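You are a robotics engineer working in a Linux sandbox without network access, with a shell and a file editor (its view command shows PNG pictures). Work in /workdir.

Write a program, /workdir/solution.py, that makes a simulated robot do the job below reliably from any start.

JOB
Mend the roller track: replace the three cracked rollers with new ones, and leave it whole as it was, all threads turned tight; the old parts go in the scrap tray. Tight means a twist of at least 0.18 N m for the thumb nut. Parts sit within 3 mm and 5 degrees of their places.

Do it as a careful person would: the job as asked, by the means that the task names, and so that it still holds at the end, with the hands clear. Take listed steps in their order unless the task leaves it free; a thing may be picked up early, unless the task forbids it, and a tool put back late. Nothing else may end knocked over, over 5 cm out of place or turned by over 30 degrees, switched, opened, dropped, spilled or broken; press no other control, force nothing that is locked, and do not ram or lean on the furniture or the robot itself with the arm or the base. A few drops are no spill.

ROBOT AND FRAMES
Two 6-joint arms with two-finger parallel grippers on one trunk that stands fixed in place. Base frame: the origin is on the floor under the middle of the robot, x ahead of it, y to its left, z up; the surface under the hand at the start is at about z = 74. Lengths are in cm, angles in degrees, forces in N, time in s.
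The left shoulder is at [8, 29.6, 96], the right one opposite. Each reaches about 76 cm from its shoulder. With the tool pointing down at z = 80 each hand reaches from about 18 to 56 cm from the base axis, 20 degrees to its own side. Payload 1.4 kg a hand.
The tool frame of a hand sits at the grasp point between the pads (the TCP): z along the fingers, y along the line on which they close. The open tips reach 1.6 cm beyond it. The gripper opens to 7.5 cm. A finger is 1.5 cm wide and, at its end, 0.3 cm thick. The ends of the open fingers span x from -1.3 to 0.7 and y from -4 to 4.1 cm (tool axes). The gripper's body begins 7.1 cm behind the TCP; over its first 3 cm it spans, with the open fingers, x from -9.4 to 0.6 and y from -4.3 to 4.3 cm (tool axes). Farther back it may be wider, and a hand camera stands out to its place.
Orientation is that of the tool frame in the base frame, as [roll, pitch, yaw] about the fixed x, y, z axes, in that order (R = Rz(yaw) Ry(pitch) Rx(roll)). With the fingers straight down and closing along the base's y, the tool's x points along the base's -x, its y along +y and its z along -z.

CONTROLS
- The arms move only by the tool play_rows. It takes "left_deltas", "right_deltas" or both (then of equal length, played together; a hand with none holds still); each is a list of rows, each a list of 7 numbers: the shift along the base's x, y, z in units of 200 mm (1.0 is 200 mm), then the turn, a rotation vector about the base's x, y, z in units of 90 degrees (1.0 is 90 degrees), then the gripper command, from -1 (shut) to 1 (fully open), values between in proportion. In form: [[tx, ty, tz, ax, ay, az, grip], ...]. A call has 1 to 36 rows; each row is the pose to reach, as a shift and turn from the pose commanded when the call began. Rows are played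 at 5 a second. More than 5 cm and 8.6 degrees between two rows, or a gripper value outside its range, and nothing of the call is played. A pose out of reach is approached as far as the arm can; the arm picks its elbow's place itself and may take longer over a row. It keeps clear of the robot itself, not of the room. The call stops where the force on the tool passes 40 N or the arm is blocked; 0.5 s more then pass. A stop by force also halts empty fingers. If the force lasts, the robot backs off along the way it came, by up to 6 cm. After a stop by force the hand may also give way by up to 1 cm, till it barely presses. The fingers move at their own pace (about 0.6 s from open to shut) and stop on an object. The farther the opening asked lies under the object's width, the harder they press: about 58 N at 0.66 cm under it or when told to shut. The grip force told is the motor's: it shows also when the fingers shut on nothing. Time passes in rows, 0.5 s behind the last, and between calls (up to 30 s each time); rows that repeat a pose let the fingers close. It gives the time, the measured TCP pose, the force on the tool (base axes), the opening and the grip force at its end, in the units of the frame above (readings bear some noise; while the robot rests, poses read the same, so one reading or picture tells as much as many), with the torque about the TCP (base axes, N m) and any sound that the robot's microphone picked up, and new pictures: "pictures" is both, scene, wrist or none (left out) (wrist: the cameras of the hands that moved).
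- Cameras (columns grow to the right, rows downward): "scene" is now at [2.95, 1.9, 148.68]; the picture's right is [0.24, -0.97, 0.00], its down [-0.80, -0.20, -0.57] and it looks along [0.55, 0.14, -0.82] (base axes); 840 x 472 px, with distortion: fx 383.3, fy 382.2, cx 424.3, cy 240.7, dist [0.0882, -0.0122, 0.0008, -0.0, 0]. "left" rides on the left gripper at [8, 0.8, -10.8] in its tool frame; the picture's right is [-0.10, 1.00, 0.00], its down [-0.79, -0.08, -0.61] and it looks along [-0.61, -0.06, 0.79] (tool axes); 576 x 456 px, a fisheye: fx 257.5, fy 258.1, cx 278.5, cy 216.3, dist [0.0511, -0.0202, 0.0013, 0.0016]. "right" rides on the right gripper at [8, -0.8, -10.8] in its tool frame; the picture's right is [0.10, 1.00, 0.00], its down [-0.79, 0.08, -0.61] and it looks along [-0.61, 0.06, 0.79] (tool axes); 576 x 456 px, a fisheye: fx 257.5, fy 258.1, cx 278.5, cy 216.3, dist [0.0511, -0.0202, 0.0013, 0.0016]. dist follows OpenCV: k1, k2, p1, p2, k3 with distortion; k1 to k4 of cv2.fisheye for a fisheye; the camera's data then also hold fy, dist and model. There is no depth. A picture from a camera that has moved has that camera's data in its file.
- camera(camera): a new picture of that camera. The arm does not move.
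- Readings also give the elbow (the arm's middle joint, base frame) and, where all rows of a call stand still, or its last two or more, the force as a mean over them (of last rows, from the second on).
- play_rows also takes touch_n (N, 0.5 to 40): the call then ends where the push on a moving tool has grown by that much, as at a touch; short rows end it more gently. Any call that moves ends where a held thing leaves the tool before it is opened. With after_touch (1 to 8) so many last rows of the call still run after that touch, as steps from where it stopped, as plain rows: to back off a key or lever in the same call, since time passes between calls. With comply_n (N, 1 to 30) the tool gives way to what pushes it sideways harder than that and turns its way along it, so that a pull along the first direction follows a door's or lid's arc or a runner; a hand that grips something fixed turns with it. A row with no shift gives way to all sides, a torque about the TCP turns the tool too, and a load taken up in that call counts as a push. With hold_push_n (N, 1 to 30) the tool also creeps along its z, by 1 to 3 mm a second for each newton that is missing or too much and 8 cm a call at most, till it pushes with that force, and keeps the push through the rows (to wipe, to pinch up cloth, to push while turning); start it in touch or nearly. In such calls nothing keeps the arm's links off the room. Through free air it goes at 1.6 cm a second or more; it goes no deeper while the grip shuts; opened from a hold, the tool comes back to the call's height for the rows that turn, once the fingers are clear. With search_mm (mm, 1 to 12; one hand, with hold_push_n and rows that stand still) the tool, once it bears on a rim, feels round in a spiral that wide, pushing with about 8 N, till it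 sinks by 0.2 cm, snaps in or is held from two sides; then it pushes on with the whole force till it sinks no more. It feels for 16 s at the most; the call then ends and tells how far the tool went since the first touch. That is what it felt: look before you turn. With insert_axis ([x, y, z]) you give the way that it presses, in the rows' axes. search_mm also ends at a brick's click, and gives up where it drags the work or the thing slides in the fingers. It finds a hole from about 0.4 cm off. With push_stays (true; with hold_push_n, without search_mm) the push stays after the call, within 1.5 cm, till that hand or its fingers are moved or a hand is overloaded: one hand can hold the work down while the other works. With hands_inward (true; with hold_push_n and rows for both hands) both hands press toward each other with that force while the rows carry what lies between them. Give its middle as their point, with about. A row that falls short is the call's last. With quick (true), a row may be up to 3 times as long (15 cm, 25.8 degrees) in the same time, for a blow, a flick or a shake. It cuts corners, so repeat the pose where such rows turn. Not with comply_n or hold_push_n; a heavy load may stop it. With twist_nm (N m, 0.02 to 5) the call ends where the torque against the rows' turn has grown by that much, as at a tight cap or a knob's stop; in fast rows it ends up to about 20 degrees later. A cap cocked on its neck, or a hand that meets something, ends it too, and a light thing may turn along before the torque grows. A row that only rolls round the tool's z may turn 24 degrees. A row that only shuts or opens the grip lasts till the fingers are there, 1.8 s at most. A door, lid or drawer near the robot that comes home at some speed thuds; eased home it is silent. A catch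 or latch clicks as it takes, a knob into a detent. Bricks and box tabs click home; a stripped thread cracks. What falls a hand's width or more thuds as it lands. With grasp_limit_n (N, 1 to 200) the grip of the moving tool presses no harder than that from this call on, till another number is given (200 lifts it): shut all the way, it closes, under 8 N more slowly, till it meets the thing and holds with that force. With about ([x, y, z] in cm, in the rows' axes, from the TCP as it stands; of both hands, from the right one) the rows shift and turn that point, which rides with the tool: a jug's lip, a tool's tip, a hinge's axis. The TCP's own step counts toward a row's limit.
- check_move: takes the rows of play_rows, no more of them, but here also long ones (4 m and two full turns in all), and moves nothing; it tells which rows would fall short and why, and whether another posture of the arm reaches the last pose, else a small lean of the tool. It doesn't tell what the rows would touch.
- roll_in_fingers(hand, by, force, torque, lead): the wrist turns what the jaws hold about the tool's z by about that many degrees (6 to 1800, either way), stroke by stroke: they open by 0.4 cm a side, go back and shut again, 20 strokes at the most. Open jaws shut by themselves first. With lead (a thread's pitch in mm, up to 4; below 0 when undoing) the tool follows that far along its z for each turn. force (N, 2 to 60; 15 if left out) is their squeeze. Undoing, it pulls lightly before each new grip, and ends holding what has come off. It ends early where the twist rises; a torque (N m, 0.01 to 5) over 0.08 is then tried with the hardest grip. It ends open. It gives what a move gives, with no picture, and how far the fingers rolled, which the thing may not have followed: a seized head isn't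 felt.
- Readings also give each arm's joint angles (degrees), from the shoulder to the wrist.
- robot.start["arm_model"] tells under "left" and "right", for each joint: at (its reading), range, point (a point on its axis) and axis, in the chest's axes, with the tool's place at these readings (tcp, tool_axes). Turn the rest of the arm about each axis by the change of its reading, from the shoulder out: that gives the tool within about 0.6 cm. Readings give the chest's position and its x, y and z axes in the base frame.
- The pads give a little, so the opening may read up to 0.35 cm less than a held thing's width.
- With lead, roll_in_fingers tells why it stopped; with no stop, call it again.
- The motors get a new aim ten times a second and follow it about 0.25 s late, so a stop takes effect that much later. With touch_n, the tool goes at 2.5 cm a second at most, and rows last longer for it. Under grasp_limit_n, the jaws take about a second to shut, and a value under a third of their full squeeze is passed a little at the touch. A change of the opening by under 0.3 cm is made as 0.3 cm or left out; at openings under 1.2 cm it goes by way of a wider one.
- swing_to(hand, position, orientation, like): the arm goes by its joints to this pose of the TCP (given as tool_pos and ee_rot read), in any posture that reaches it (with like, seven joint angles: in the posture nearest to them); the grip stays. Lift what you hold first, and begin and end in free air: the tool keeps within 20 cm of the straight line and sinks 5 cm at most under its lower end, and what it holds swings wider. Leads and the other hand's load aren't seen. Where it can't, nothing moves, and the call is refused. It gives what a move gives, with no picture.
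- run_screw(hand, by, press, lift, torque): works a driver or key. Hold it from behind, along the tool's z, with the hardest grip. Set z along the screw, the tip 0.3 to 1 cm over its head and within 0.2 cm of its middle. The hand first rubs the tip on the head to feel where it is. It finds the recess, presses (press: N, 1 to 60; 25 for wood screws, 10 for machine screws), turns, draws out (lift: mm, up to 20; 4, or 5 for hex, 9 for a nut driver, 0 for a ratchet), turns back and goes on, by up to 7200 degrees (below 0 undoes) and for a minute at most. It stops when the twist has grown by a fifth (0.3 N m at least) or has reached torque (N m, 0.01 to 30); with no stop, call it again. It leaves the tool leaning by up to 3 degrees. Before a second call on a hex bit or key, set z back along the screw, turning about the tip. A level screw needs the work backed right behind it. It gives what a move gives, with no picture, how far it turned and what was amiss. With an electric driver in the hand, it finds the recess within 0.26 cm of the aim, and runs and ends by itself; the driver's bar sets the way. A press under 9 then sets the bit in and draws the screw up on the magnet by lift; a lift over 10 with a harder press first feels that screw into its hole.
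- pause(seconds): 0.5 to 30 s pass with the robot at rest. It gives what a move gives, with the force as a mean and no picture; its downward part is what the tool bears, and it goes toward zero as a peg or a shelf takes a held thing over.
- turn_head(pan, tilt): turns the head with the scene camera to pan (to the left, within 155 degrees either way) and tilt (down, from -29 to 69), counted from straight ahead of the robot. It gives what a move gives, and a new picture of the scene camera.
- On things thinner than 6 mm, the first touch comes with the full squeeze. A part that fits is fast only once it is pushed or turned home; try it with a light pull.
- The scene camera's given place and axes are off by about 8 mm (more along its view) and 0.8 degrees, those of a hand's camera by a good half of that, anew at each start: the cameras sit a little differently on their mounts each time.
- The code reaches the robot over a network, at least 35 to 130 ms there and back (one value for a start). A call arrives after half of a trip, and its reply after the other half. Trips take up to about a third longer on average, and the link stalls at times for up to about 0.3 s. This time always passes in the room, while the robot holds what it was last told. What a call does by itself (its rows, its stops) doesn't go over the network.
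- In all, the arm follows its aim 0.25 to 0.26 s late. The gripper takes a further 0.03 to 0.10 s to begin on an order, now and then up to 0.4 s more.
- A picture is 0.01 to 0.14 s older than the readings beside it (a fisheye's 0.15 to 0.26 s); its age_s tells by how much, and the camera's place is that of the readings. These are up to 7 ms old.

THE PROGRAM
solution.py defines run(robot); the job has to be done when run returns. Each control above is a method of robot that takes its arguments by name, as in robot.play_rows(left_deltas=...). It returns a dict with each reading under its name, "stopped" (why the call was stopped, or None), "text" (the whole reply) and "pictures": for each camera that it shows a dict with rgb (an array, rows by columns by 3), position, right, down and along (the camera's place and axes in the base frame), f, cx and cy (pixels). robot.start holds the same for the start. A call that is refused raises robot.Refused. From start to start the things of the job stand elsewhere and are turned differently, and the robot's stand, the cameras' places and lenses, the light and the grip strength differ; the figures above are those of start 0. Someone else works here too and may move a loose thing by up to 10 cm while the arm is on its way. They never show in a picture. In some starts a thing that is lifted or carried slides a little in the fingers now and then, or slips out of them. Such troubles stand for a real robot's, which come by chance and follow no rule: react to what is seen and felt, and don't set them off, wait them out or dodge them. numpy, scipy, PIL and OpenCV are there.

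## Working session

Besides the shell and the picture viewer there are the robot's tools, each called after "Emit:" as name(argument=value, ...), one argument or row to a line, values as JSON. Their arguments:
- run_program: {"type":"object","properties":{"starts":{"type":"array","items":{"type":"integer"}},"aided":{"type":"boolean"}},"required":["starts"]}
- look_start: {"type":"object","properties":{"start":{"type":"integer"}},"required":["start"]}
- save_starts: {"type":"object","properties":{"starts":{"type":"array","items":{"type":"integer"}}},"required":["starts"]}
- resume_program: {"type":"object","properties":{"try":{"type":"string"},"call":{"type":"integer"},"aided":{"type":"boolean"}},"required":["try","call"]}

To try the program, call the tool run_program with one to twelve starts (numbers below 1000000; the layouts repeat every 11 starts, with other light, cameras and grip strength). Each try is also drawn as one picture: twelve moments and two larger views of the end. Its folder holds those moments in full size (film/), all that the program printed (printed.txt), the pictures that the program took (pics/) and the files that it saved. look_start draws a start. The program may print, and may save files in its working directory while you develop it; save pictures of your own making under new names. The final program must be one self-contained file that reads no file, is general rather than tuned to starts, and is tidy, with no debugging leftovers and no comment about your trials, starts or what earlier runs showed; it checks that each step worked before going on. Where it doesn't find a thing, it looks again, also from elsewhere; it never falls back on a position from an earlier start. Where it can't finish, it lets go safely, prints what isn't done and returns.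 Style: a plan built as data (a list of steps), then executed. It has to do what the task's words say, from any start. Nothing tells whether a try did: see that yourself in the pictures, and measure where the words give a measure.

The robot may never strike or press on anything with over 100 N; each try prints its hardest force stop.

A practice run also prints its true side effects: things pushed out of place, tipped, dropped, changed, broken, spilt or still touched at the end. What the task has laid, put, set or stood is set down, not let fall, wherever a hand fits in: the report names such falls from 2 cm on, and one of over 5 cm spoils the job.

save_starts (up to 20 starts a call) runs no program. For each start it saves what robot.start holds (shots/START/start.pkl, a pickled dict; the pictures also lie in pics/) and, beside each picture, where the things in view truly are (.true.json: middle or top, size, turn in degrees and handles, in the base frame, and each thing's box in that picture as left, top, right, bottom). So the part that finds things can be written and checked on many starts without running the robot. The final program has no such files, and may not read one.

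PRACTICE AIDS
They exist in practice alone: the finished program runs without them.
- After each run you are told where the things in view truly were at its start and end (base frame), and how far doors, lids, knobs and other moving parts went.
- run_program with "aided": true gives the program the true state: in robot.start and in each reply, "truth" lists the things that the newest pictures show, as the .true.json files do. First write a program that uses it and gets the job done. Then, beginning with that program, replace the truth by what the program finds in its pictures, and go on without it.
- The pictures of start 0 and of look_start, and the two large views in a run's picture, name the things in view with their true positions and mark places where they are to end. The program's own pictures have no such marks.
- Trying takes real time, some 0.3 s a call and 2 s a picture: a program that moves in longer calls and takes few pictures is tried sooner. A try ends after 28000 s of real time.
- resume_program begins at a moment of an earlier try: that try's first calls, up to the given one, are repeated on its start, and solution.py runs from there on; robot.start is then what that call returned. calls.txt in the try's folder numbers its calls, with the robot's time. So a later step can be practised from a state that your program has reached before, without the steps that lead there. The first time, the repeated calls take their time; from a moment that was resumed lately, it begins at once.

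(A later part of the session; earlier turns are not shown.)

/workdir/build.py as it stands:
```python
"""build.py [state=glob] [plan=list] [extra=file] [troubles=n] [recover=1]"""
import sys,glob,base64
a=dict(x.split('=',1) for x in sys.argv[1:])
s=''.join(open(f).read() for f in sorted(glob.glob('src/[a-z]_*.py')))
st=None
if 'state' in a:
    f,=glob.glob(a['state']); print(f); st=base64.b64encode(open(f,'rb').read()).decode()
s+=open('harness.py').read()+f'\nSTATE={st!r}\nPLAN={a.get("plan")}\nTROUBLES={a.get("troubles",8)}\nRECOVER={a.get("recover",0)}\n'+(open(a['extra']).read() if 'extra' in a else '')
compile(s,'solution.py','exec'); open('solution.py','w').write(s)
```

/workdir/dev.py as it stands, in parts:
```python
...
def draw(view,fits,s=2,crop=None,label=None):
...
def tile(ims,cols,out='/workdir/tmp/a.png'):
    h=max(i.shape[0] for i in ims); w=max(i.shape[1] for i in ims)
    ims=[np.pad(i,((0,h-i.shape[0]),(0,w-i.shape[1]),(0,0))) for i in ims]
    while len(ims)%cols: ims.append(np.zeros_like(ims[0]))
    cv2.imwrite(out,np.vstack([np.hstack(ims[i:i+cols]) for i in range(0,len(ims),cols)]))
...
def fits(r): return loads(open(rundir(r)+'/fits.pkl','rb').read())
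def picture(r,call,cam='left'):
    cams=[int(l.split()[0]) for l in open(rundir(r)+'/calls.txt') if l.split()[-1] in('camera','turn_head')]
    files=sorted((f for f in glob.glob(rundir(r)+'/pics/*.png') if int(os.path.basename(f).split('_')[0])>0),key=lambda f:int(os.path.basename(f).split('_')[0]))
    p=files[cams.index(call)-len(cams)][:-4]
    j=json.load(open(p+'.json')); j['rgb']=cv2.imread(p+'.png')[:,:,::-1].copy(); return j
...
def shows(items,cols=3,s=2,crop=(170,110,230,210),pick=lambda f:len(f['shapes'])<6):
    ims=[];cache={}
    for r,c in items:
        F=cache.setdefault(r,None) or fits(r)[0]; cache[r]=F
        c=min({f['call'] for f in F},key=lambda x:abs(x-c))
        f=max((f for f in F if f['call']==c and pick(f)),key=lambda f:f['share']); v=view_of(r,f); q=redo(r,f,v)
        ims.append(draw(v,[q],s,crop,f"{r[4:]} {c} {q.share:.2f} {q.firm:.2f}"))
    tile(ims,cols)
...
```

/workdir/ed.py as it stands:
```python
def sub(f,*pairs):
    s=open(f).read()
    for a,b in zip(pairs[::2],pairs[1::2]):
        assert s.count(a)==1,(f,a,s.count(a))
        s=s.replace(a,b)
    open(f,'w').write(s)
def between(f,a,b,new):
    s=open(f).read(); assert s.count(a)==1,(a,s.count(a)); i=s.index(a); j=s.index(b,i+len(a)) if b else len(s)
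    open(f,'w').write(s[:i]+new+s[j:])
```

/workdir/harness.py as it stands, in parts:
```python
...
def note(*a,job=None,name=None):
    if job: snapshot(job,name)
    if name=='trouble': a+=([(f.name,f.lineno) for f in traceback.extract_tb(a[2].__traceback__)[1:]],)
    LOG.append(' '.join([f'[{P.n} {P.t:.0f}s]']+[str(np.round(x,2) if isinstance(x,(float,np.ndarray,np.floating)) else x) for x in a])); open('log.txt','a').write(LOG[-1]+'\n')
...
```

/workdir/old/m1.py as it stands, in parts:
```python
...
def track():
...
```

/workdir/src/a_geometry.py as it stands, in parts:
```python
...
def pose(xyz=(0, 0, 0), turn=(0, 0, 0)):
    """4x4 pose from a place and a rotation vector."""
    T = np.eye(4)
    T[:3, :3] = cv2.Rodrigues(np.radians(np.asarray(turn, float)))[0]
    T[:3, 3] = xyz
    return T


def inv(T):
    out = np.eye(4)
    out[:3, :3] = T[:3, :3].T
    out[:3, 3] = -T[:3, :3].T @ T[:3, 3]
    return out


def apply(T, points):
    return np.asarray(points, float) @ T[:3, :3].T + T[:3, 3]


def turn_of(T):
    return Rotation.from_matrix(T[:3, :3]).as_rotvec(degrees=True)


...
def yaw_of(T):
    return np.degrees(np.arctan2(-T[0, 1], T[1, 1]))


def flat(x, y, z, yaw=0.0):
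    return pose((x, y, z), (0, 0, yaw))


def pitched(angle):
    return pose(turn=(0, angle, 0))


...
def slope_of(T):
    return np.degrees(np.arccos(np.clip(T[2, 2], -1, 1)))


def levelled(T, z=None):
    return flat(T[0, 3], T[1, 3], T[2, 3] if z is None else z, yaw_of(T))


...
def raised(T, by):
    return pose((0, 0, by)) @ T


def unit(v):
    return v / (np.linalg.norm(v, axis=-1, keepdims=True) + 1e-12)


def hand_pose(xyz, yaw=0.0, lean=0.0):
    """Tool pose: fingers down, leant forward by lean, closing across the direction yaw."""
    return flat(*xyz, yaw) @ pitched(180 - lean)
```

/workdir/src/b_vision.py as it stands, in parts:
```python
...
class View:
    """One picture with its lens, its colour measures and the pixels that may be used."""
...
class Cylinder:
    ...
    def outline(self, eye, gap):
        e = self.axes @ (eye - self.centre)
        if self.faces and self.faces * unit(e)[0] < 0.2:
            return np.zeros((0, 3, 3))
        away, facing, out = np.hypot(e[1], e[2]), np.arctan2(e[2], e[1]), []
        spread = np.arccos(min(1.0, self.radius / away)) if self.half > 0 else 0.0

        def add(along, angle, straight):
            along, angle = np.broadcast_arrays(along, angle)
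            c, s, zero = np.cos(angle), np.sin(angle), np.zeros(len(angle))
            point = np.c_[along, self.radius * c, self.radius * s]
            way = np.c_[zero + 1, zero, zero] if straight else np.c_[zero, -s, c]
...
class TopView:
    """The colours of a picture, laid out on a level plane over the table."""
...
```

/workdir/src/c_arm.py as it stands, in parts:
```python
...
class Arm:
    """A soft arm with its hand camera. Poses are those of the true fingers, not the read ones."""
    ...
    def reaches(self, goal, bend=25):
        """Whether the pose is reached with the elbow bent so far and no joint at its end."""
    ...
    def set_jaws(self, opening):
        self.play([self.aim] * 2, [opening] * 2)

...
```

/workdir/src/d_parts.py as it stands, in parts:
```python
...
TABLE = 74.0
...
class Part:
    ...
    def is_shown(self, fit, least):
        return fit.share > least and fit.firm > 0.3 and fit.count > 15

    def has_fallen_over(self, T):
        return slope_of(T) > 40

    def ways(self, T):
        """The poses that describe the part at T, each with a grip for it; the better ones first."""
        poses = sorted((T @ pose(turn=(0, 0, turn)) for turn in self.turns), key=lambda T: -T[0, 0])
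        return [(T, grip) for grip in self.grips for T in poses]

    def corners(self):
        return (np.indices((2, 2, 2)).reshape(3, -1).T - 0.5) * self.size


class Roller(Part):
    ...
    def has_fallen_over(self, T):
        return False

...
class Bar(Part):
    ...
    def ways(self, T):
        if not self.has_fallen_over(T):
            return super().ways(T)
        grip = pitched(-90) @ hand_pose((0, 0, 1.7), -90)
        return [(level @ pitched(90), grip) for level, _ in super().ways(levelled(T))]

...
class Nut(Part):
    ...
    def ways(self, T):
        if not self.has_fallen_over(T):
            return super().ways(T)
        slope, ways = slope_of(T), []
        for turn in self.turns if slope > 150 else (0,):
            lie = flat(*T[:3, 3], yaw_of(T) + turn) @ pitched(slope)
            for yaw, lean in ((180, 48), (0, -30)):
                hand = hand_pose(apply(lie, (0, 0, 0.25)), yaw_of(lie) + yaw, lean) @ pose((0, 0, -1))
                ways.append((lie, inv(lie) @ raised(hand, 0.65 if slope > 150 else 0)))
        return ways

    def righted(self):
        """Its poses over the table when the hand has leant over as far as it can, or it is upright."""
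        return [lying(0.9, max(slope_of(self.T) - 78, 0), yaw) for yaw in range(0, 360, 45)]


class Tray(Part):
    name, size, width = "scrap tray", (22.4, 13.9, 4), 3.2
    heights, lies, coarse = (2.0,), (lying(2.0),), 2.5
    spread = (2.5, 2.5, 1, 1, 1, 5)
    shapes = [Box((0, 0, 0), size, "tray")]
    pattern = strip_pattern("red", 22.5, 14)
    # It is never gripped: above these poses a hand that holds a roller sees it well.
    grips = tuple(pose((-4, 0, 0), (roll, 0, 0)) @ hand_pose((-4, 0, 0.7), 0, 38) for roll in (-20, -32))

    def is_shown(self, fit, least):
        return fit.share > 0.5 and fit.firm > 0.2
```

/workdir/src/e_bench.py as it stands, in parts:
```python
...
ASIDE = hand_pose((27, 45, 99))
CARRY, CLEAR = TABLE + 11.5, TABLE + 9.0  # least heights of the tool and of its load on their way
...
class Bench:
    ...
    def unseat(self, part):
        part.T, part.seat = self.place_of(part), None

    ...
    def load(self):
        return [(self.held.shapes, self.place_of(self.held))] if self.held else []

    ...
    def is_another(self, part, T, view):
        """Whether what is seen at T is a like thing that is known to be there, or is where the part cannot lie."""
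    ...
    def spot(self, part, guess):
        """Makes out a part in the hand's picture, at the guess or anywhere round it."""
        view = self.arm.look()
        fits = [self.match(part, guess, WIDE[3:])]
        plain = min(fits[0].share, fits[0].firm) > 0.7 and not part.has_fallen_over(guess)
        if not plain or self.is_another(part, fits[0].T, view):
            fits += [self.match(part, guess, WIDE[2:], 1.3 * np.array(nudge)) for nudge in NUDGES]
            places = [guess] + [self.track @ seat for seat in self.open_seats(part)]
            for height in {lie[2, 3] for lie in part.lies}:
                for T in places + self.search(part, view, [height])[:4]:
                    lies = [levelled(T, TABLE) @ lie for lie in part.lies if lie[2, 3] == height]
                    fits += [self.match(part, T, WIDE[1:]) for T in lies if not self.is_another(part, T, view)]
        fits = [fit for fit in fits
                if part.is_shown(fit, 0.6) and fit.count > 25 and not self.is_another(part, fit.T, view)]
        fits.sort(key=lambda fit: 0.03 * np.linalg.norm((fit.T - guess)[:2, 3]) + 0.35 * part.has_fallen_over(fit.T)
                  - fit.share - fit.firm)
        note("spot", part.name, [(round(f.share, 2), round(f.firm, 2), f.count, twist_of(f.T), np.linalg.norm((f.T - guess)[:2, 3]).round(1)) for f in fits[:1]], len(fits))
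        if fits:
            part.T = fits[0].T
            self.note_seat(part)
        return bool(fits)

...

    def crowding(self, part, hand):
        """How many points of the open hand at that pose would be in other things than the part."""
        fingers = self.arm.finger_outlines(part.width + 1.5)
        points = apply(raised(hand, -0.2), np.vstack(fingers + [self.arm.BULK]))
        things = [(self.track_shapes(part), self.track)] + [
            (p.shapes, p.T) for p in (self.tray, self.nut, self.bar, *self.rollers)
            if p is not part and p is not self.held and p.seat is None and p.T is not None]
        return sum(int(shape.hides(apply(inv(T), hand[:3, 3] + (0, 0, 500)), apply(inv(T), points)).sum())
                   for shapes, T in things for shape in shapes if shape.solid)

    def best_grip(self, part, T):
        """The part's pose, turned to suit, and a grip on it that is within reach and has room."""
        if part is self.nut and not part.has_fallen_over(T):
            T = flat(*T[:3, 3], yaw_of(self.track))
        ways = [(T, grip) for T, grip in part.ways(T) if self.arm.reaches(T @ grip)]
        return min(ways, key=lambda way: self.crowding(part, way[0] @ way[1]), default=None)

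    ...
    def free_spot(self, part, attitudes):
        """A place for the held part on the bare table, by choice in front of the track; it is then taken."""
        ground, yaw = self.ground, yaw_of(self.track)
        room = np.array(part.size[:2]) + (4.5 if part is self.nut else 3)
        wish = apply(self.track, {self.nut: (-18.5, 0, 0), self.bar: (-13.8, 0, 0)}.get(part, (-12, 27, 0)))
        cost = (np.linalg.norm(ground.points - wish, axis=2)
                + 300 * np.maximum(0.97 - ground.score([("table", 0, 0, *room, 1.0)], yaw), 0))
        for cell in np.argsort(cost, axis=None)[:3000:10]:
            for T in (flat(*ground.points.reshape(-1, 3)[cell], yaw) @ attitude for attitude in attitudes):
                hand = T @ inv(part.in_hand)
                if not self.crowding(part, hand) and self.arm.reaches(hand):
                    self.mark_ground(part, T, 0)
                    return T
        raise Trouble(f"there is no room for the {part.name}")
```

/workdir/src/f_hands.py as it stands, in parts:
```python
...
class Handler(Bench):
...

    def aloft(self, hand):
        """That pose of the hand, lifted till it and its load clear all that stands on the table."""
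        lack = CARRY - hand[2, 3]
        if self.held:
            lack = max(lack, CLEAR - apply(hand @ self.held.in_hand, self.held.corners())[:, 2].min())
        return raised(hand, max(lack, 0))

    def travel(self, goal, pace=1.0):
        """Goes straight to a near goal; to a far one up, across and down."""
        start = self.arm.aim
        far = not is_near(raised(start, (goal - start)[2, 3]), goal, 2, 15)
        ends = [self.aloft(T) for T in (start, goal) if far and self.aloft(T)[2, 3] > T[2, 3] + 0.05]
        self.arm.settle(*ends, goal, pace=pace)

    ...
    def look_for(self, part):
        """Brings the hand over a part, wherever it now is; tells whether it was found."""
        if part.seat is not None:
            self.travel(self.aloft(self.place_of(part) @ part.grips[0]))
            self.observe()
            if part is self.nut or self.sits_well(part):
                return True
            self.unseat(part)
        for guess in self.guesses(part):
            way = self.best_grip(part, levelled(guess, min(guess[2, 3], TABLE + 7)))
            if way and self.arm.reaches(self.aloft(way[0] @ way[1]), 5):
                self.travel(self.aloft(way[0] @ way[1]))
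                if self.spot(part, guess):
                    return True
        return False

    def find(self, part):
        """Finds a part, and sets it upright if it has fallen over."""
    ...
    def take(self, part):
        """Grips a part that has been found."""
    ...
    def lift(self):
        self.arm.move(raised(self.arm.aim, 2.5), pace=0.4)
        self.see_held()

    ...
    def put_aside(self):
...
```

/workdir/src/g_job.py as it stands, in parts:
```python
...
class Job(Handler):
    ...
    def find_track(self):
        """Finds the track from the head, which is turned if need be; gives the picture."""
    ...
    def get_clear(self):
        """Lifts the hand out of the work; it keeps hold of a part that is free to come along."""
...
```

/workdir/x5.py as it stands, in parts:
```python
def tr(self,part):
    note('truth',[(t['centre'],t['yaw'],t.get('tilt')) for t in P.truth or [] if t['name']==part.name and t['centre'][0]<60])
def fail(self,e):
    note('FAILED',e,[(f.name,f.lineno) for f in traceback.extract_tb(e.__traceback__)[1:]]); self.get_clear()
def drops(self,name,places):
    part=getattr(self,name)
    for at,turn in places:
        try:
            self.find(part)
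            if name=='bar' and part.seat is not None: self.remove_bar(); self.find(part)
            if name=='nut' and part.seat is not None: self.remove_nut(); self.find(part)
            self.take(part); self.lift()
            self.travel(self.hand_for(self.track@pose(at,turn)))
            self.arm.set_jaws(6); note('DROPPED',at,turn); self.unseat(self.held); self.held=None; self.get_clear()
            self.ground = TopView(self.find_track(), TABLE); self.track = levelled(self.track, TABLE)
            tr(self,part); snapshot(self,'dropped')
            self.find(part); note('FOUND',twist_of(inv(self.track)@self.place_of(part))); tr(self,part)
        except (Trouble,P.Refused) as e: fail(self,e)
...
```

```bash
cd /workdir; cat > t13.py <<'E'
from dev import *
class R: start=pickle.load(open('shots/1/start.pkl','rb'))
arm=Arm(R,'left')
for z in (76.5,80.5,85.5):
    print('z',z)
    for x in (34,37,40,43):
        print(x,[max([r for r in range(20,80,2) if arm.reaches(pose((x,y,z))@pitched(-r)@hand_pose((0,0,0),-90))],default=0) for y in (0,10,20,30,40,50)],
          [max([r for r in range(0,80,2) if arm.reaches(hand_pose((x,y,z),0,-r))],default=0) for y in (0,10,20,30,40,50)])
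E
python t13.py
```

```text
z 76.5
34 [78, 76, 60, 42, 44, 0] [26, 34, 40, 42, 40, 34]
37 [78, 74, 62, 52, 52, 0] [20, 28, 34, 36, 34, 28]
40 [78, 74, 62, 56, 56, 64] [12, 24, 28, 30, 28, 24]
43 [78, 76, 66, 58, 58, 66] [6, 18, 22, 24, 22, 18]
z 80.5
34 [78, 78, 64, 42, 44, 0] [22, 32, 36, 38, 36, 32]
37 [78, 76, 66, 54, 56, 66] [16, 26, 30, 32, 30, 26]
40 [78, 78, 66, 60, 60, 68] [10, 20, 26, 26, 26, 20]
43 [78, 78, 68, 62, 64, 70] [4, 14, 20, 22, 20, 14]
z 85.5
34 [78, 78, 72, 48, 48, 72] [16, 26, 30, 30, 30, 26]
37 [78, 78, 72, 54, 56, 72] [10, 20, 24, 26, 24, 20]
40 [78, 78, 72, 68, 68, 74] [6, 16, 20, 22, 20, 16]
43 [78, 78, 74, 70, 70, 74] [0, 10, 14, 16, 14, 10]
```

```bash
cd /workdir; python - <<'E'
from ed import *
between('src/d_parts.py','''        """Its poses over the table when the hand has leant''','''

class Tray''','''        """Its poses over the table when the hand has leant over as far as it can, or it is upright."""
        T = min((hand_pose((0, 0, 0), 0, lean) @ self.in_hand for lean in range(-30, 49, 6)), key=slope_of)
        return [flat(0, 0, 0.9, yaw) @ pose(turn=turn_of(T)) for yaw in range(0, 360, 45)]
''')
sub('src/d_parts.py','''        slope, ways = slope_of(T), []
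        for turn in self.turns if slope > 150 else (0,):
            lie = flat(*T[:3, 3], yaw_of(T) + turn) @ pitched(slope)
            for yaw, lean in ((180, 48), (0, -30)):
                hand = hand_pose(apply(lie, (0, 0, 0.25)), yaw_of(lie) + yaw, lean) @ pose((0, 0, -1))
                ways.append((lie, inv(lie) @ raised(hand, 0.65 if slope > 150 else 0)))
        return ways
''','''        on_head, ways = slope_of(T) > 135, []
        for yaw, lean in ((180, 48), (0, -30), (0, -15), (0, 0)):
            for turn in range(0, 360, 30) if on_head else (0,):
                lie = T @ pose(turn=(0, 0, turn))
                hand = hand_pose(apply(T, (0, 0, 0.25)), yaw_of(lie) + yaw, lean) @ pose((0, 0, -1))
                ways.append((lie, inv(lie) @ raised(hand, 0.55 if on_head else 0)))
        return ways
''')
sub('src/f_hands.py',
'''    def aloft(self, hand):
        """That pose of the hand, lifted till it and its load clear all that stands on the table."""
        lack = CARRY - hand[2, 3]
        if self.held:
            lack = max(lack, CLEAR - apply(hand @ self.held.in_hand, self.held.corners())[:, 2].min())
        return raised(hand, max(lack, 0))

''','',
"if way and self.arm.reaches(self.aloft(way[0] @ way[1]), 5):","if way:")
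sub('src/e_bench.py','''    def crowding(self, part, hand):''','''    def aloft(self, hand):
        """That pose of the hand, lifted till it and its load clear all that stands on the table."""
        lack = CARRY - hand[2, 3]
        if self.held:
            lack = max(lack, CLEAR - apply(hand @ self.held.in_hand, self.held.corners())[:, 2].min())
        return raised(hand, max(lack, 0))

    def gets_to(self, hand):
        return self.arm.reaches(hand) and self.arm.reaches(self.aloft(hand), 5)

    def crowding(self, part, hand):''',
"if self.arm.reaches(T @ grip)]","if self.gets_to(T @ grip)]",
"and self.arm.reaches(hand):\n                    self.mark","and self.gets_to(hand):\n                    self.mark",
'''        fits = [fit for fit in fits
                if part.is_shown(fit, 0.6) and fit.count > 25 and not self.is_another(part, fit.T, view)]
''','''        fits = [fit for fit in fits if part.is_shown(fit, 0.7 if part.has_fallen_over(fit.T) else 0.6)
                and fit.count > 25 and not self.is_another(part, fit.T, view)]
''')
sub('x5.py',"self.track@pose(at,turn)))","self.track@flat(*at,turn[1])@pitched(turn[0])))",
"; self.get_clear()\ndef drops","; self.get_clear()\n    if self.held: self.put_aside()\ndef drops")
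E
python build.py state='runs/022_start23/state_102_*' extra=x5.py plan="[('drops','nut',[((-16,-6,3),(-72,0)),((-17,-6,3),(-72,-50)),((-17,-6,8),(-76,0))]),('drops','bar',[((-14,-2,1.7),(-60,0))]),('stop',)]"
```

```text
runs/022_start23/state_102_remove_bar.pkl
```

Emit:
resume_program(
  try="022_start23",
  call=102,
  aided=true,
)

```text
start 23: the program ran to its end; ended at 516 s after 161 calls; force stops 0; side effects: none; picture: runs/030_start23/film.png
truly, at the start (base frame, cm): track frame middle [55.5, 19.2, 77.6], turned -86.0 degrees; blue roller middle [49.3, 51.7, 76.4], turned -95.0 degrees; blue roller middle [54.9, 27.0, 78.0], turned -86.0 degrees; blue roller middle [48.9, 46.5, 76.4], turned -95.0 degrees; blue roller middle [55.6, 16.6, 78.0], turned -86.0 degrees; blue roller middle [56.0, 11.4, 78.0], turned -86.0 degrees; blue roller middle [48.5, 41.3, 76.4], turned -95.0 degrees; guide bar middle [46.8, 18.6, 79.4], turned -86.0 degrees; guide bar middle [64.1, 19.8, 79.4], turned -86.0 degrees; thumb nut middle [46.8, 18.6, 80.9], turned -86.0 degrees; thumb nut middle [64.1, 19.8, 80.9], turned -86.0 degrees; cracked roller middle [54.5, 32.2, 78.0], turned -86.0 degrees; cracked roller middle [55.3, 21.8, 78.0], turned -86.0 degrees; cracked roller middle [56.4, 6.2, 78.0], turned -86.0 degrees; scrap top [57.8, -8.3, 74.4], turned -90.0 degrees; roller rest middle [48.9, 46.4, 74.6], turned -95.0 degrees
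truly, at the end (base frame, cm): track frame middle [55.4, 19.2, 77.6], turned -86.0 degrees; blue roller middle [49.3, 51.7, 76.4], turned -95.0 degrees; blue roller middle [54.9, 26.9, 78.0], turned -86.0 degrees; blue roller middle [48.9, 46.5, 76.4], turned -95.0 degrees; blue roller middle [55.6, 16.5, 78.0], turned -86.0 degrees; blue roller middle [56.0, 11.3, 78.0], turned -86.0 degrees; blue roller middle [48.5, 41.3, 76.4], turned -95.0 degrees; guide bar middle [39.9, 19.0, 74.8], turned -86.0 degrees; guide bar middle [64.1, 19.8, 79.4], turned -86.0 degrees; thumb nut middle [45.2, 6.1, 75.0], turned 60.0 degrees; thumb nut middle [64.1, 19.8, 80.9], turned -86.0 degrees; cracked roller middle [54.5, 32.1, 78.0], turned -86.0 degrees; cracked roller middle [55.3, 21.7, 78.0], turned -86.0 degrees; cracked roller middle [56.4, 6.2, 78.0], turned -86.0 degrees; scrap top [57.8, -8.3, 74.4], turned -90.0 degrees; glasses case middle [42.8, -37.0, 75.8], turned -3.0 degrees
Traceback (most recent call last):
  File "solution.py", line 1720, in run
    _run(P); note("END")
    ~~~~^^^
  File "solution.py", line 1643, in run
    getattr(job, method)(*arguments)
    ~~~~~~~~~~~~~~~~~~~~^^^^^^^^^^^^
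  File "solution.py", line 1756, in stop
    def stop(self): raise SystemError
                    ^^^^^^^^^^^^^^^^^
SystemError

pics 57 real 382s
```

```bash
cd /workdir; ./lg 030 200 | grep -v 'sits\|draw\|down' | head -120
```

```text
[102 262s] STEP drops
[104 265s] spot thumb nut [(0.99, 0.98, 76, ([39.59, 17.9 , 74.83, -0.03, 0.09, 5.09]), (0.0))] 1
[104 265s] crowding 0
[110 273s] take thumb nut [ 0.07 0. 0.05 -0.04 0.07 -0.05]
[115 280s] !! ["left hand out of reach, approached as far as the arm can: row 20 (row 20: the arm would meet the robot's body; short by 1.5 cm and 0.0 degrees)"]
[116 281s] !! ["left hand out of reach, approached as far as the arm can: row 1 (row 1: the arm would meet the robot's body; short by 1.9 cm and 1.0 degrees)"]
[117 281s] !! ["left hand out of reach, approached as far as the arm can: row 1 (row 1: the arm would meet the robot's body; short by 1.2 cm and 1.0 degrees)"]
[118 282s] !! ["left hand out of reach, approached as far as the arm can: row 1 (row 1: the arm would meet the robot's body; short by 1.7 cm and 0.0 degrees)"]
[119 283s] !! ["left hand out of reach, approached as far as the arm can: row 1 (row 1: the arm would meet the robot's body; short by 1.3 cm and 1.0 degrees)"]
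[120 284s] !! ["left hand out of reach, approached as far as the arm can: row 1 (row 1: the arm would meet the robot's body; short by 1.6 cm and 0.0 degrees)"]
[121 284s] !! ["left hand out of reach, approached as far as the arm can: row 1 (row 1: the arm would meet the robot's body; short by 1.4 cm and 0.0 degrees)"]
[122 285s] !! ["left hand out of reach, approached as far as the arm can: row 1 (row 1: the arm would meet the robot's body; short by 1.5 cm and 0.0 degrees)"]
[123 286s] !! ["left hand out of reach, approached as far as the arm can: row 1 (row 1: the arm would meet the robot's body; short by 1.5 cm and 0.0 degrees)"]
[124 287s] !! ["left hand out of reach, approached as far as the arm can: row 1 (row 1: the arm would meet the robot's body; short by 1.5 cm and 0.0 degrees)"]
[125 288s] DROPPED (-16, -6, 3) (-72, 0)
[130 298s] track in scene (0.9744987849199426, 710)
[130 298s] truth [([40.9, 12.7, 74.7], 138.0, 0)]
[132 305s] spot thumb nut [(0.96, 0.92, 71, ([40.76, 12.71, 74.75, 0. , -0. , 0. ]), (1.0))] 2
[132 305s] FOUND [-14.98 -5.44 0.75 0. -0. -4.22]
[132 305s] truth [([40.9, 12.7, 74.7], 138.0, 0)]
[134 309s] spot thumb nut [(0.93, 0.89, 69, ([40.76, 12.67, 74.75, 0. , -0. , 0. ]), (0.0))] 1
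[134 309s] crowding 0
[140 316s] take thumb nut [ 0.01 0.05 0.03 0.07 -0.02 -0.11]
[145 324s] !! ['left hand out of reach, approached as far as the arm can: row 20 (row 20: joint 4 at its end (1 is at the shoulder); short by 1.6 cm and 2.0 degrees)']
[146 325s] !! ['left hand out of reach, approached as far as the arm can: row 1 (row 1: joint 4 at its end (1 is at the shoulder); short by 4.0 cm and 2.0 degrees)']
[146 325s] FAILED the place is out of reach [('travel', 1033), ('settle', 537), ('press', 526), ('play', 494)]
[152 339s] lowered thumb nut [-0.25 -0.07 -0.04 -0.22 0.28 -0.2 ] [-0.5 0.2 0.9]
[157 345s] spot thumb nut [(0.99, 0.99, 76, ([36.42, 17.74, 74.71, -0.21, 0.29, 4.02]), (0.1))] 1
[157 345s] crowding 0
[167 358s] take thumb nut [-0.05 0.06 0.02 -0.13 -0.03 0.29]
[172 364s] !! ["left hand out of reach, approached as far as the arm can: row 19 (row 19: the arm would meet the robot's body; short by 0.5 cm and 0.0 degrees)"]
[173 365s] !! ["left hand out of reach, approached as far as the arm can: row 1 (row 1: the arm would meet the robot's body; short by 0.8 cm and 1.0 degrees)"]
[174 366s] !! ["left hand out of reach, approached as far as the arm can: row 1 (row 1: the arm would meet the robot's body; short by 0.4 cm and 1.0 degrees)"]
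[175 367s] !! ["left hand out of reach, approached as far as the arm can: row 1 (row 1: the arm would meet the robot's body; short by 0.7 cm and 1.0 degrees)"]
[176 368s] !! ["left hand out of reach, approached as far as the arm can: row 1 (row 1: the arm would meet the robot's body; short by 0.4 cm and 1.0 degrees)"]
[177 368s] !! ["left hand out of reach, approached as far as the arm can: row 1 (row 1: the arm would meet the robot's body; short by 0.6 cm and 1.0 degrees)"]
[178 369s] !! ["left hand out of reach, approached as far as the arm can: row 1 (row 1: the arm would meet the robot's body; short by 0.4 cm and 1.0 degrees)"]
[179 370s] !! ["left hand out of reach, approached as far as the arm can: row 1 (row 1: the arm would meet the robot's body; short by 0.5 cm and 0.0 degrees)"]
[180 370s] !! ["left hand out of reach, approached as far as the arm can: row 1 (row 1: the arm would meet the robot's body; short by 0.5 cm and 0.0 degrees)"]
[181 371s] !! ["left hand out of reach, approached as far as the arm can: row 1 (row 1: the arm would meet the robot's body; short by 0.5 cm and 0.0 degrees)"]
[182 372s] DROPPED (-17, -6, 8) (-76, 0)
[187 382s] track in scene (0.9761647311262741, 713)
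[187 382s] truth [([45.2, 6.1, 75.0], 57.0, 25)]
[189 389s] spot thumb nut [] 0
[193 402s] spot thumb nut [(0.61, 0.56, 35, ([44.86, 6.16, 74.75, -0. , -0. , -0. ]), (0.3))] 1
[193 402s] FOUND [-11.37 -12.29 0.75 -0. -0. -4.21]
[193 402s] truth [([45.2, 6.1, 75.0], 57.0, 25)]
[193 402s] STEP drops
[205 421s] take guide bar [ 0.01 0.02 0.02 0.04 -0.11 0.04]
[211 429s] bar bias [-0.11 0.06 0.04] 1.75
[217 440s] lowered guide bar [ 0.04 -0.22 0.14 -0.52 -0.07 0.07] [ 0.6 -0.4 1.8]
[222 445s] spot guide bar [(1.0, 1.0, 246, ([41.53, 17.88, 74.95, -0.17, -0.01, 4.43]), (0.2))] 1
[222 445s] crowding 0
[228 453s] take guide bar [-0.02 -0.01 -0.12 -0.49 0.05 -0.16]
[234 462s] DROPPED (-14, -2, 1.7) (-60, 0)
[239 473s] track in scene (0.9545120331527502, 735)
[239 473s] truth [([40.8, 15.9, 75.0], -86.0, 90)]
[241 480s] spot guide bar [(1.0, 1.0, 215, ([40.57, 15.2 , 74.38, -4.6 , 90.24, 2.55]), (1.7))] 2
[241 480s] crowding 0
[251 494s] take guide bar [-0.01 -0. -0.07 -0.09 0.07 0.01]
[259 508s] lowered guide bar [-0.19 -0.08 -0.1 -0.19 -0.05 -0.21] [-0.1 0.7 0. ]
[263 516s] spot guide bar [(1.0, 1.0, 244, ([39.69, 18.88, 74.71, -0.81, 0.35, 4.32]), (1.3))] 1
[263 516s] FOUND [-15.57 0.77 0.71 -0.8 0.38 0.16]
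[263 516s] truth [([39.9, 19.0, 74.8], -86.0, 180)]
[263 516s] STEP stop
[263 516s] Traceback (most recent call last):
 File "solution.py", line 1720, in run
 _run(P); note("END")
 ~~~~^^^
 File "solution.py", line 1643, in run
 getattr(job, method)(*arguments)
 ~~~~~~~~~~~~~~~~~~~~^^^^^^^^^^^^
 File "solution.py", line 1756, in stop
 def stop(self): raise SystemError
 ^^^^^^^^^^^^^^^^^
SystemError
```

```bash
cd /workdir; cat >> x5.py <<'E'
def once(self,name):
    part=getattr(self,name)
    for _ in range(3):
        try:
            self.find(part); tr(self,part)
            self.take(part); self.lift(); self.put_aside(); note('PUT ASIDE'); tr(self,part); return
        except (Trouble,P.Refused) as e: fail(self,e)
Job.once=once
E
python build.py state='runs/028_start23/state_431_*' extra=x5.py plan="[('once','nut'),('stop',)]"
```

```text
runs/028_start23/state_431_start_nut.pkl
```

Emit:
resume_program(
  try="028_start23",
  call=431,
  aided=true,
)

```text
start 23: the program ran to its end; ended at 858 s after 40 calls; force stops 0; side effects: none; picture: runs/031_start23/film.png
truly, at the start (base frame, cm): track frame middle [55.5, 19.2, 77.6], turned -86.0 degrees; blue roller middle [49.3, 51.7, 76.4], turned -95.0 degrees; blue roller middle [54.9, 27.0, 78.0], turned -86.0 degrees; blue roller middle [48.9, 46.5, 76.4], turned -95.0 degrees; blue roller middle [55.6, 16.6, 78.0], turned -86.0 degrees; blue roller middle [56.0, 11.4, 78.0], turned -86.0 degrees; blue roller middle [48.5, 41.3, 76.4], turned -95.0 degrees; guide bar middle [46.8, 18.6, 79.4], turned -86.0 degrees; guide bar middle [64.1, 19.8, 79.4], turned -86.0 degrees; thumb nut middle [46.8, 18.6, 80.9], turned -86.0 degrees; thumb nut middle [64.1, 19.8, 80.9],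 turned -86.0 degrees; cracked roller middle [54.5, 32.2, 78.0], turned -86.0 degrees; cracked roller middle [55.3, 21.8, 78.0], turned -86.0 degrees; cracked roller middle [56.4, 6.2, 78.0], turned -86.0 degrees; scrap top [57.8, -8.3, 74.4], turned -90.0 degrees; roller rest middle [48.9, 46.4, 74.6], turned -95.0 degrees
truly, at the end (base frame, cm): track frame middle [55.4, 19.2, 77.6], turned -86.0 degrees; blue roller middle [56.5, 6.3, 78.0], turned -86.0 degrees; blue roller middle [54.9, 26.9, 78.0], turned -86.0 degrees; blue roller middle [55.1, 21.8, 78.0], turned -86.0 degrees; blue roller middle [55.6, 16.5, 78.0], turned -86.0 degrees; blue roller middle [56.0, 11.3, 78.0], turned -86.0 degrees; blue roller middle [54.4, 32.2, 78.0], turned -86.0 degrees; guide bar middle [46.7, 18.5, 79.4], turned -86.0 degrees; guide bar middle [64.1, 19.8, 79.4], turned -86.0 degrees; thumb nut middle [39.7, 18.1, 75.5], turned 93.0 degrees; thumb nut middle [64.1, 19.8, 80.9], turned -86.0 degrees; cracked roller middle [57.4, -13.2, 76.0], turned -91.0 degrees; cracked roller middle [57.8, -4.8, 76.0], turned -99.0 degrees; cracked roller middle [57.4, -9.2, 76.0], turned -91.0 degrees; scrap top [57.7, -8.1, 74.4], turned -91.0 degrees; glasses case middle [42.8, -37.0, 75.8], turned -3.0 degrees
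Traceback (most recent call last):
  File "solution.py", line 1720, in run
    _run(P); note("END")
    ~~~~^^^
  File "solution.py", line 1643, in run
    getattr(job, method)(*arguments)
    ~~~~~~~~~~~~~~~~~~~~^^^^^^^^^^^^
  File "solution.py", line 1756, in stop
    def stop(self): raise SystemError
                    ^^^^^^^^^^^^^^^^^
SystemError

pics 14 real 97s
```

```bash
cd /workdir; ./lg 031 200 | grep -v 'sits\|draw\|down\|!!' | head -50
```

```text
[431 777s] STEP once
[433 780s] spot thumb nut [(1.0, 0.99, 71, ([ 39.58, 18.03, 75.4 , 125.65, 3.52, -125.65]), (0.1))] 3
[433 780s] crowding 0
[440 796s] unseen thumb nut 0.39 0.39 42
[440 796s] FAILED the thumb nut is not where it was [('find', 1095), ('take', 1129), ('steer', 1038), ('<lambda>', 1129), ('see', 896)]
[445 807s] spot thumb nut [(0.97, 0.96, 70, ([ 39.56, 18.08, 75.38, 126.11, 2.54, -126.11]), (0.1))] 8
[445 807s] crowding 0
[452 822s] unseen thumb nut 0.42 0.39 45
[452 822s] FAILED the thumb nut is not where it was [('find', 1095), ('take', 1129), ('steer', 1038), ('<lambda>', 1129), ('see', 896)]
[457 833s] spot thumb nut [(0.82, 0.63, 58, ([ 39.59, 18.11, 75.37, 126.23, 2.28, -126.24]), (0.2))] 7
[457 833s] crowding 0
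[468 853s] unseen thumb nut 0.45 0.44 46
[468 853s] FAILED the thumb nut is not where it was [('find', 1095), ('take', 1129), ('steer', 1038), ('<lambda>', 1129), ('see', 896)]
[471 858s] STEP stop
[471 858s] Traceback (most recent call last):
 File "solution.py", line 1720, in run
 _run(P); note("END")
 ~~~~^^^
 File "solution.py", line 1643, in run
 getattr(job, method)(*arguments)
 ~~~~~~~~~~~~~~~~~~~~^^^^^^^^^^^^
 File "solution.py", line 1756, in stop
 def stop(self): raise SystemError
 ^^^^^^^^^^^^^^^^^
SystemError
```

```bash
cd /workdir; python - <<'E'
from dev import *
F,_=fits('031'); cs=sorted({f['call'] for f in F if len(f['shapes'])<6}); print(cs)
shows([('031_start23',c) for c in (433,436,438,440,466,468)],3,2,(170,100,190,170))
E
```

```text
[433, 435, 438, 440, 445, 447, 450, 452, 457, 459, 462, 464, 466, 468]
```

View /workdir/tmp/a.png

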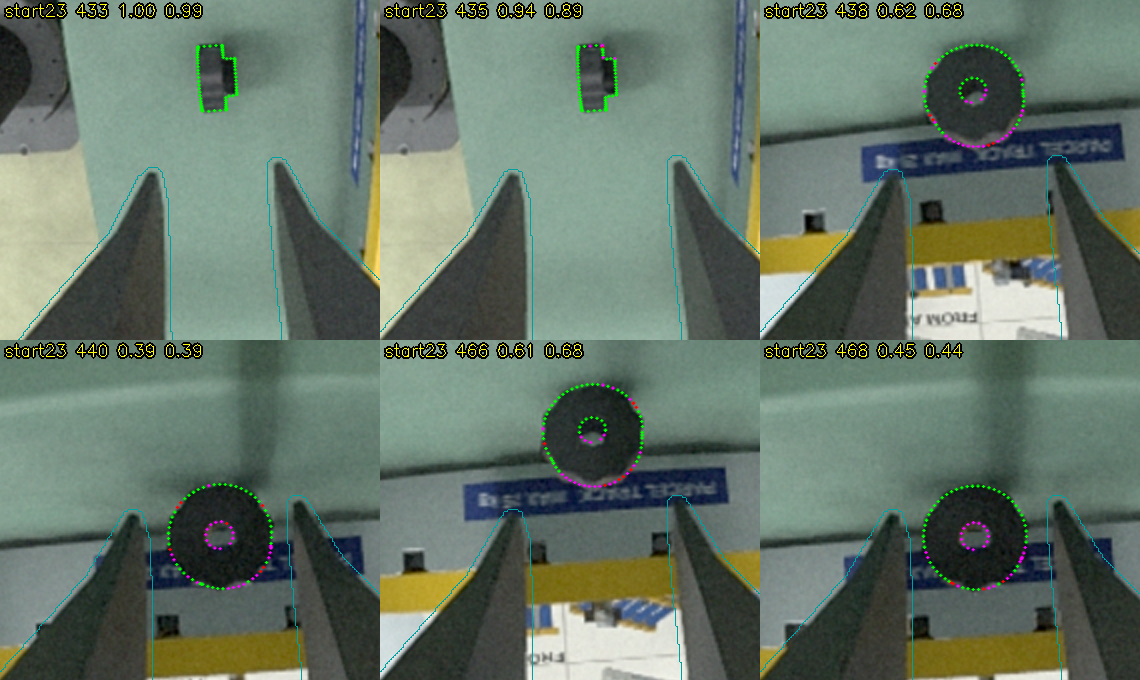

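```bash
cd /workdir; python - <<'E'
from ed import *
sub('src/b_vision.py','''        if self.faces and self.faces * unit(e)[0] < 0.2:
''','''        if self.faces and not 0.2 < self.faces * unit(e)[0] < 0.96:  # straight on, one looks through a hole
''')
sub('x5.py',"def once(self,name):",'''def flip(self,deg):
    part=self.nut
    self.find(part); way=self.best_grip(part,part.T); part.T=way[0]
    g=Nut.grips; Nut.grips=(hand_pose((0,0,0.25),0,45)@pose((0,0,-1.2)),); self.take(part); Nut.grips=g
    self.lift(); self.travel(hand_pose(apply(self.track,(-17,-6,3.2)),deg,-35)); self.arm.set_jaws(6); self.unseat(part); self.held=None; self.get_clear()
    self.ground = TopView(self.find_track(), TABLE); self.track = levelled(self.track, TABLE); tr(self,part)
Job.flip=flip
def once(self,name):''')
E
python build.py state='runs/028_start23/state_431_*' extra=x5.py plan="[('once','nut'),('flip',70),('once','nut'),('stop',)]"
```

```text
runs/028_start23/state_431_start_nut.pkl
```

Emit:
resume_program(
  try="028_start23",
  call=431,
  aided=true,
)

```text
start 23: the program ran to its end; ended at 962 s after 90 calls; force stops 0; side effects: none; picture: runs/032_start23/film.png
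truly, at the start (base frame, cm): track frame middle [55.5, 19.2, 77.6], turned -86.0 degrees; blue roller middle [49.3, 51.7, 76.4], turned -95.0 degrees; blue roller middle [54.9, 27.0, 78.0], turned -86.0 degrees; blue roller middle [48.9, 46.5, 76.4], turned -95.0 degrees; blue roller middle [55.6, 16.6, 78.0], turned -86.0 degrees; blue roller middle [56.0, 11.4, 78.0], turned -86.0 degrees; blue roller middle [48.5, 41.3, 76.4], turned -95.0 degrees; guide bar middle [46.8, 18.6, 79.4], turned -86.0 degrees; guide bar middle [64.1, 19.8, 79.4], turned -86.0 degrees; thumb nut middle [46.8, 18.6, 80.9], turned -86.0 degrees; thumb nut middle [64.1, 19.8, 80.9], turned -86.0 degrees; cracked roller middle [54.5, 32.2, 78.0], turned -86.0 degrees; cracked roller middle [55.3, 21.8, 78.0], turned -86.0 degrees; cracked roller middle [56.4, 6.2, 78.0], turned -86.0 degrees; scrap top [57.8, -8.3, 74.4], turned -90.0 degrees; roller rest middle [48.9, 46.4, 74.6], turned -95.0 degrees
truly, at the end (base frame, cm): track frame middle [55.4, 19.2, 77.6], turned -86.0 degrees; blue roller middle [56.5, 6.3, 78.0], turned -86.0 degrees; blue roller middle [54.9, 26.9, 78.0], turned -86.0 degrees; blue roller middle [55.1, 21.8, 78.0], turned -86.0 degrees; blue roller middle [55.6, 16.5, 78.0], turned -86.0 degrees; blue roller middle [56.0, 11.3, 78.0], turned -86.0 degrees; blue roller middle [54.4, 32.2, 78.0], turned -86.0 degrees; guide bar middle [46.7, 18.5, 79.4], turned -86.0 degrees; guide bar middle [64.1, 19.8, 79.4], turned -86.0 degrees; thumb nut middle [37.8, 11.5, 74.7], turned -146.0 degrees; thumb nut middle [64.1, 19.8, 80.9], turned -86.0 degrees; cracked roller middle [57.4, -13.2, 76.0], turned -91.0 degrees; cracked roller middle [57.8, -4.8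, 76.0], turned -99.0 degrees; cracked roller middle [57.4, -9.2, 76.0], turned -91.0 degrees; scrap top [57.7, -8.1, 74.4], turned -91.0 degrees; glasses case middle [42.8, -37.0, 75.8], turned -3.0 degrees
Could not once: something lies where the thumb nut was to go
Could not take stock: something lies where the thumb nut was to go
Could not take stock: something lies where the thumb nut was to go
Could not take stock: something lies where the thumb nut was to go
Could not take stock: something lies where the thumb nut was to go
Could not take stock: something lies where the thumb nut was to go
Could not take stock: something lies where the thumb nut was to go
Not done: once; flip; once; stop
pics 30 real 406s
```

```bash
cd /workdir; ./lg 032 200 | grep -v 'sits\|draw\|down\|!!' | head -60
```

```text
[431 777s] STEP once
[433 780s] spot thumb nut [(0.95, 0.9, 68, ([ 39.56, 18.08, 75.4 , 125.46, 3.92, -125.46]), (0.2))] 3
[433 780s] crowding 0
[442 798s] take thumb nut [ 0.04 0.05 -0.04 -0.1 -0.04 -0.56]
[446 801s] held unseen thumb nut 0.49 0.46 22
[449 811s] lowered thumb nut [ 0.34 -0.14 4.35 -0.78 -0.09 0.31] [-3. 1.3 16.9]
[451 812s] FAILED something lies where the thumb nut was to go [('find', 1097), ('put_aside', 1186)]
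[456 822s] lowered thumb nut [ 0.04 0.02 4.47 -0.31 1.08 0.4 ] [-4.2 3.6 20.2]
[458 823s] TROUBLE once something lies where the thumb nut was to go [('once', 1771), ('fail', 1735), ('put_aside', 1186)]
[462 831s] track in scene (0.9856433743980253, 740)
[465 841s] lowered thumb nut [ 0.46 -0.06 4.29 -0.4 -0.42 0.08] [-2.9 1.5 16.3]
[467 842s] TROUBLE take stock something lies where the thumb nut was to go [('take_stock', 1291), ('put_aside', 1186)]
[471 850s] track in scene (0.9857631385395266, 740)
[474 860s] lowered thumb nut [ 0.44 -0.08 4.24 -0.27 -0.42 0.11] [-3.3 0.2 16.6]
[476 862s] TROUBLE take stock something lies where the thumb nut was to go [('take_stock', 1291), ('put_aside', 1186)]
[480 870s] track in scene (0.9815393268308127, 736)
[483 880s] lowered thumb nut [ 0.52 -0.02 4.24 -0.13 -0.42 0.29] [-3.3 2. 16.8]
[485 881s] TROUBLE take stock something lies where the thumb nut was to go [('take_stock', 1291), ('put_aside', 1186)]
[489 889s] track in scene (0.9880270092039449, 742)
[492 899s] lowered thumb nut [ 0.38 -0.01 4.28 -0.53 -0.42 0.19] [-3.4 0.9 16.8]
[494 900s] TROUBLE take stock something lies where the thumb nut was to go [('take_stock', 1291), ('put_aside', 1186)]
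[498 908s] track in scene (0.9874039622040616, 741)
[501 918s] lowered thumb nut [ 0.29 -0.07 4.35 -0.35 0.1 0.07] [-3.9 0.8 16.6]
[503 920s] TROUBLE take stock something lies where the thumb nut was to go [('take_stock', 1291), ('put_aside', 1186)]
[507 928s] track in scene (0.9854577441976228, 739)
[510 938s] lowered thumb nut [ 0.42 0.05 4.17 0.07 -0.48 0.08] [-4.1 0.6 16.7]
[512 939s] TROUBLE take stock something lies where the thumb nut was to go [('take_stock', 1291), ('put_aside', 1186)]
[518 953s] lowered thumb nut [-0.04 -0.05 0.26 -0.53 -0.1 -0.17] [-0.7 0.8 3.8]
[521 962s] END
```

```bash
cd /workdir; python - <<'E'
from dev import *
F,C=fits('032')
for n,k,r in C:
    if n in(449,456,518): print(n,k,r['left_tool_pos'],r['left_ee_rot'])
ims=[draw(View(picture('032_start23',c)),[],1.0,None,str(c)) for c in (446,448,451)]
tile(ims,3)
E
```

```text
449 play_rows [37.34, 17.63, 80.19] [-179.2, -30.7, -130.4]
456 play_rows [37.05, 10.89, 80.31] [179.4, -31.1, -129.6]
518 play_rows [37.69, 11.51, 76.1] [-179.8, -30.7, -85.6]
```

```bash
cd /workdir; python - <<'E'
from ed import *
between('src/c_arm.py',"    # Corners of the gripper's body","\n    def __init__",'''    # Points under the gripper's body and the camera's case.
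    BULK = np.array([(x, y, np.interp(x, (0.6, 4, 6, 10.3), (-7.1, -10, -8.6, -11)))
                     for x in np.linspace(-9.4, 10.3, 21) for y in np.linspace(-4.3, 4.3, 9)])
''')
E
python build.py state='runs/028_start23/state_431_*' extra=x5.py plan="[('once','nut'),('flip',70),('once','nut'),('stop',)]"
```

```text
runs/028_start23/state_431_start_nut.pkl
```

Emit:
resume_program(
  try="028_start23",
  call=431,
  aided=true,
)

```text
start 23: the program ran to its end; ended at 1262 s after 257 calls; force stops 0; side effects: none; picture: runs/033_start23/film.png
truly, at the start (base frame, cm): track frame middle [55.5, 19.2, 77.6], turned -86.0 degrees; blue roller middle [49.3, 51.7, 76.4], turned -95.0 degrees; blue roller middle [54.9, 27.0, 78.0], turned -86.0 degrees; blue roller middle [48.9, 46.5, 76.4], turned -95.0 degrees; blue roller middle [55.6, 16.6, 78.0], turned -86.0 degrees; blue roller middle [56.0, 11.4, 78.0], turned -86.0 degrees; blue roller middle [48.5, 41.3, 76.4], turned -95.0 degrees; guide bar middle [46.8, 18.6, 79.4], turned -86.0 degrees; guide bar middle [64.1, 19.8, 79.4], turned -86.0 degrees; thumb nut middle [46.8, 18.6, 80.9], turned -86.0 degrees; thumb nut middle [64.1, 19.8, 80.9], turned -86.0 degrees; cracked roller middle [54.5, 32.2, 78.0], turned -86.0 degrees; cracked roller middle [55.3, 21.8, 78.0], turned -86.0 degrees; cracked roller middle [56.4, 6.2, 78.0], turned -86.0 degrees; scrap top [57.8, -8.3, 74.4], turned -90.0 degrees; roller rest middle [48.9, 46.4, 74.6], turned -95.0 degrees
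truly, at the end (base frame, cm): track frame middle [55.4, 19.2, 77.6], turned -86.0 degrees; blue roller middle [56.5, 6.3, 78.0], turned -86.0 degrees; blue roller middle [54.9, 26.9, 78.0], turned -86.0 degrees; blue roller middle [55.1, 21.8, 78.0], turned -86.0 degrees; blue roller middle [55.6, 16.5, 78.0], turned -86.0 degrees; blue roller middle [56.0, 11.4, 78.0], turned -86.0 degrees; blue roller middle [54.4, 32.2, 78.0], turned -86.0 degrees; guide bar middle [46.7, 18.5, 79.4], turned -86.0 degrees; guide bar middle [64.1, 19.8, 79.4], turned -86.0 degrees; thumb nut middle [46.8, 18.6, 80.9], turned -21.0 degrees; thumb nut middle [64.1, 19.8, 80.9], turned -86.0 degrees; cracked roller middle [57.4, -13.2, 76.0], turned -91.0 degrees; cracked roller middle [57.8, -4.8, 76.0], turned -99.0 degrees; cracked roller middle [57.4, -9.2, 76.0], turned -91.0 degrees; scrap top [57.7, -8.1, 74.4], turned -91.0 degrees; glasses case middle [42.8, -37.0, 75.8], turned -3.0 degrees
Could not flip: row 1 steps farther than a row can; nothing moved
The track is mended.
pics 44 real 862s
```

```bash
cd /workdir; ./lg 033 170 | grep -v 'sits\|draw\|down\|!!\|^ ' | head -60
```

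```text
[431 777s] STEP once
[433 780s] spot thumb nut [(1.0, 1.0, 73, ([ 39.55, 18.04, 75.4 , 125.6 , 3.62, -125.6 ]), (0.1))] 3
[433 780s] crowding 0
[445 803s] take thumb nut [-0.02 -0.01 0.03 -0.12 0.16 0.12]
[453 820s] lowered thumb nut [-0.15 -0.05 0.24 -0.15 0.19 -0.14] [ 0.3 -0.1 3.1]
[456 824s] FAILED row 1 steps farther than a row can; nothing moved [('find', 1091), ('look_for', 1083), ('travel', 1033), ('settle', 537), ('press', 526), ('play', 484),
[460 829s] FAILED row 1 steps farther than a row can; nothing moved [('find', 1091), ('look_for', 1083), ('travel', 1033), ('settle', 537), ('press', 526), ('play', 484),
[464 833s] FAILED row 1 steps farther than a row can; nothing moved [('find', 1091), ('look_for', 1083), ('travel', 1033), ('settle', 537), ('press', 526), ('play', 484),
[467 837s] STEP flip
[468 838s] TROUBLE flip row 1 steps farther than a row can; nothing moved [('flip', 1760), ('find', 1091), ('look_for', 1083), ('travel', 1033), ('settle', 537), ('press'
[473 847s] track in scene (0.9872766904143272, 741)
[477 857s] STEP start the thumb nut
[479 864s] spot thumb nut [(0.96, 0.95, 72, ([ 36.6 , 17.66, 74.77, 0. , 0. , -84.89]), (0.1))] 1
[479 864s] crowding 0
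[487 874s] take thumb nut [-0.02 -0.07 0.03 -0.03 -0.03 0.24]
[491 877s] slid thumb nut [ 0.01 -0.14 0.03 -0.03 -0.03 0.14]
[500 902s] nut rubbed [0.04 0.18 0.65] [ 0.3 -0.2 -0.6]
[501 907s] nut turned [0.08 0.04 0.58] [-0.6 -2.3 1.6]
[502 907s] pull 0.13 [ 1.2 -0.6 -7.6]
[503 908s] STEP tighten the thumb nut
[529 952s] twists [-0.01 0.02 0.01 0.01 -0.02 0.01 0. 0.01 -0.02 -0.02 -0.01 -0.01 0.08 0.05 0.02]
[558 990s] twists [ 0.04 -0.02 -0.01 0.02 0.03 0.02 0. 0.02 -0.01 0. 0.02 -0.01 0.02 0.02 0.06]
[587 1029s] twists [ 0.06 0.03 0.06 0.04 0.05 0.06 -0.03 0.02 0.05 0.05 0.03 -0.01 0.01 0.05 0.05]
[633 1127s] twists [ 0.04 -0.01 0.02 0.06 0.04 0.03 -0.01 0.04 0.04 0.08 0.01 0.08 0.04 0.01 0.01]
[675 1242s] twists [0.23 0.25 0.32 0.35 0.4 0.39]
[675 1242s] tight after 16 0.02
[677 1244s] STEP check the rollers once more
[681 1253s] STEP look the track over and clear the hand
[684 1262s] END
```

```bash
cd /workdir; ./lg 033 230 | grep '!!' | head -3; python - <<'E'
from dev import *
F,C=fits('033')
for n,k,r in C:
    if n in(453,455,456): print(n,k,r['left_tool_pos'],r['left_ee_rot'],r['left_joint angles'])
E
```

```text
[456 824s] !! ['left hand out of reach, approached as far as the arm can: row 9 (row 9: joint 6 at its end (1 is at the shoulder); short by 0.1 cm and 5.0 degrees)']
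[460 829s] !! ['left hand out of reach, approached as far as the arm can: row 2 (row 2: joint 6 at its end (1 is at the shoulder); short by 0.2 cm and 6.0 degrees)']
[464 833s] !! ['left hand out of reach, approached as far as the arm can: row 2 (row 2: joint 6 at its end (1 is at the shoulder); short by 0.3 cm and 6.0 degrees)']
453 play_rows [36.71, 17.76, 75.99] [179.9, -30.3, -85.4] [0.2, 35.2, 0.0, 129.6, 12.6, 59.8, 95.4]
455 play_rows [36.51, 17.89, 79.77] [179.4, -29.7, -85.1] [0.2, 27.2, 0.0, 129.2, 21.4, 60.4, 95.5]
456 play_rows [36.72, 18.14, 85.37] [174.2, -28.3, -64.3] [1.2, 11.4, 0.0, 133.8, 26.8, 62.3, 117.5]
```

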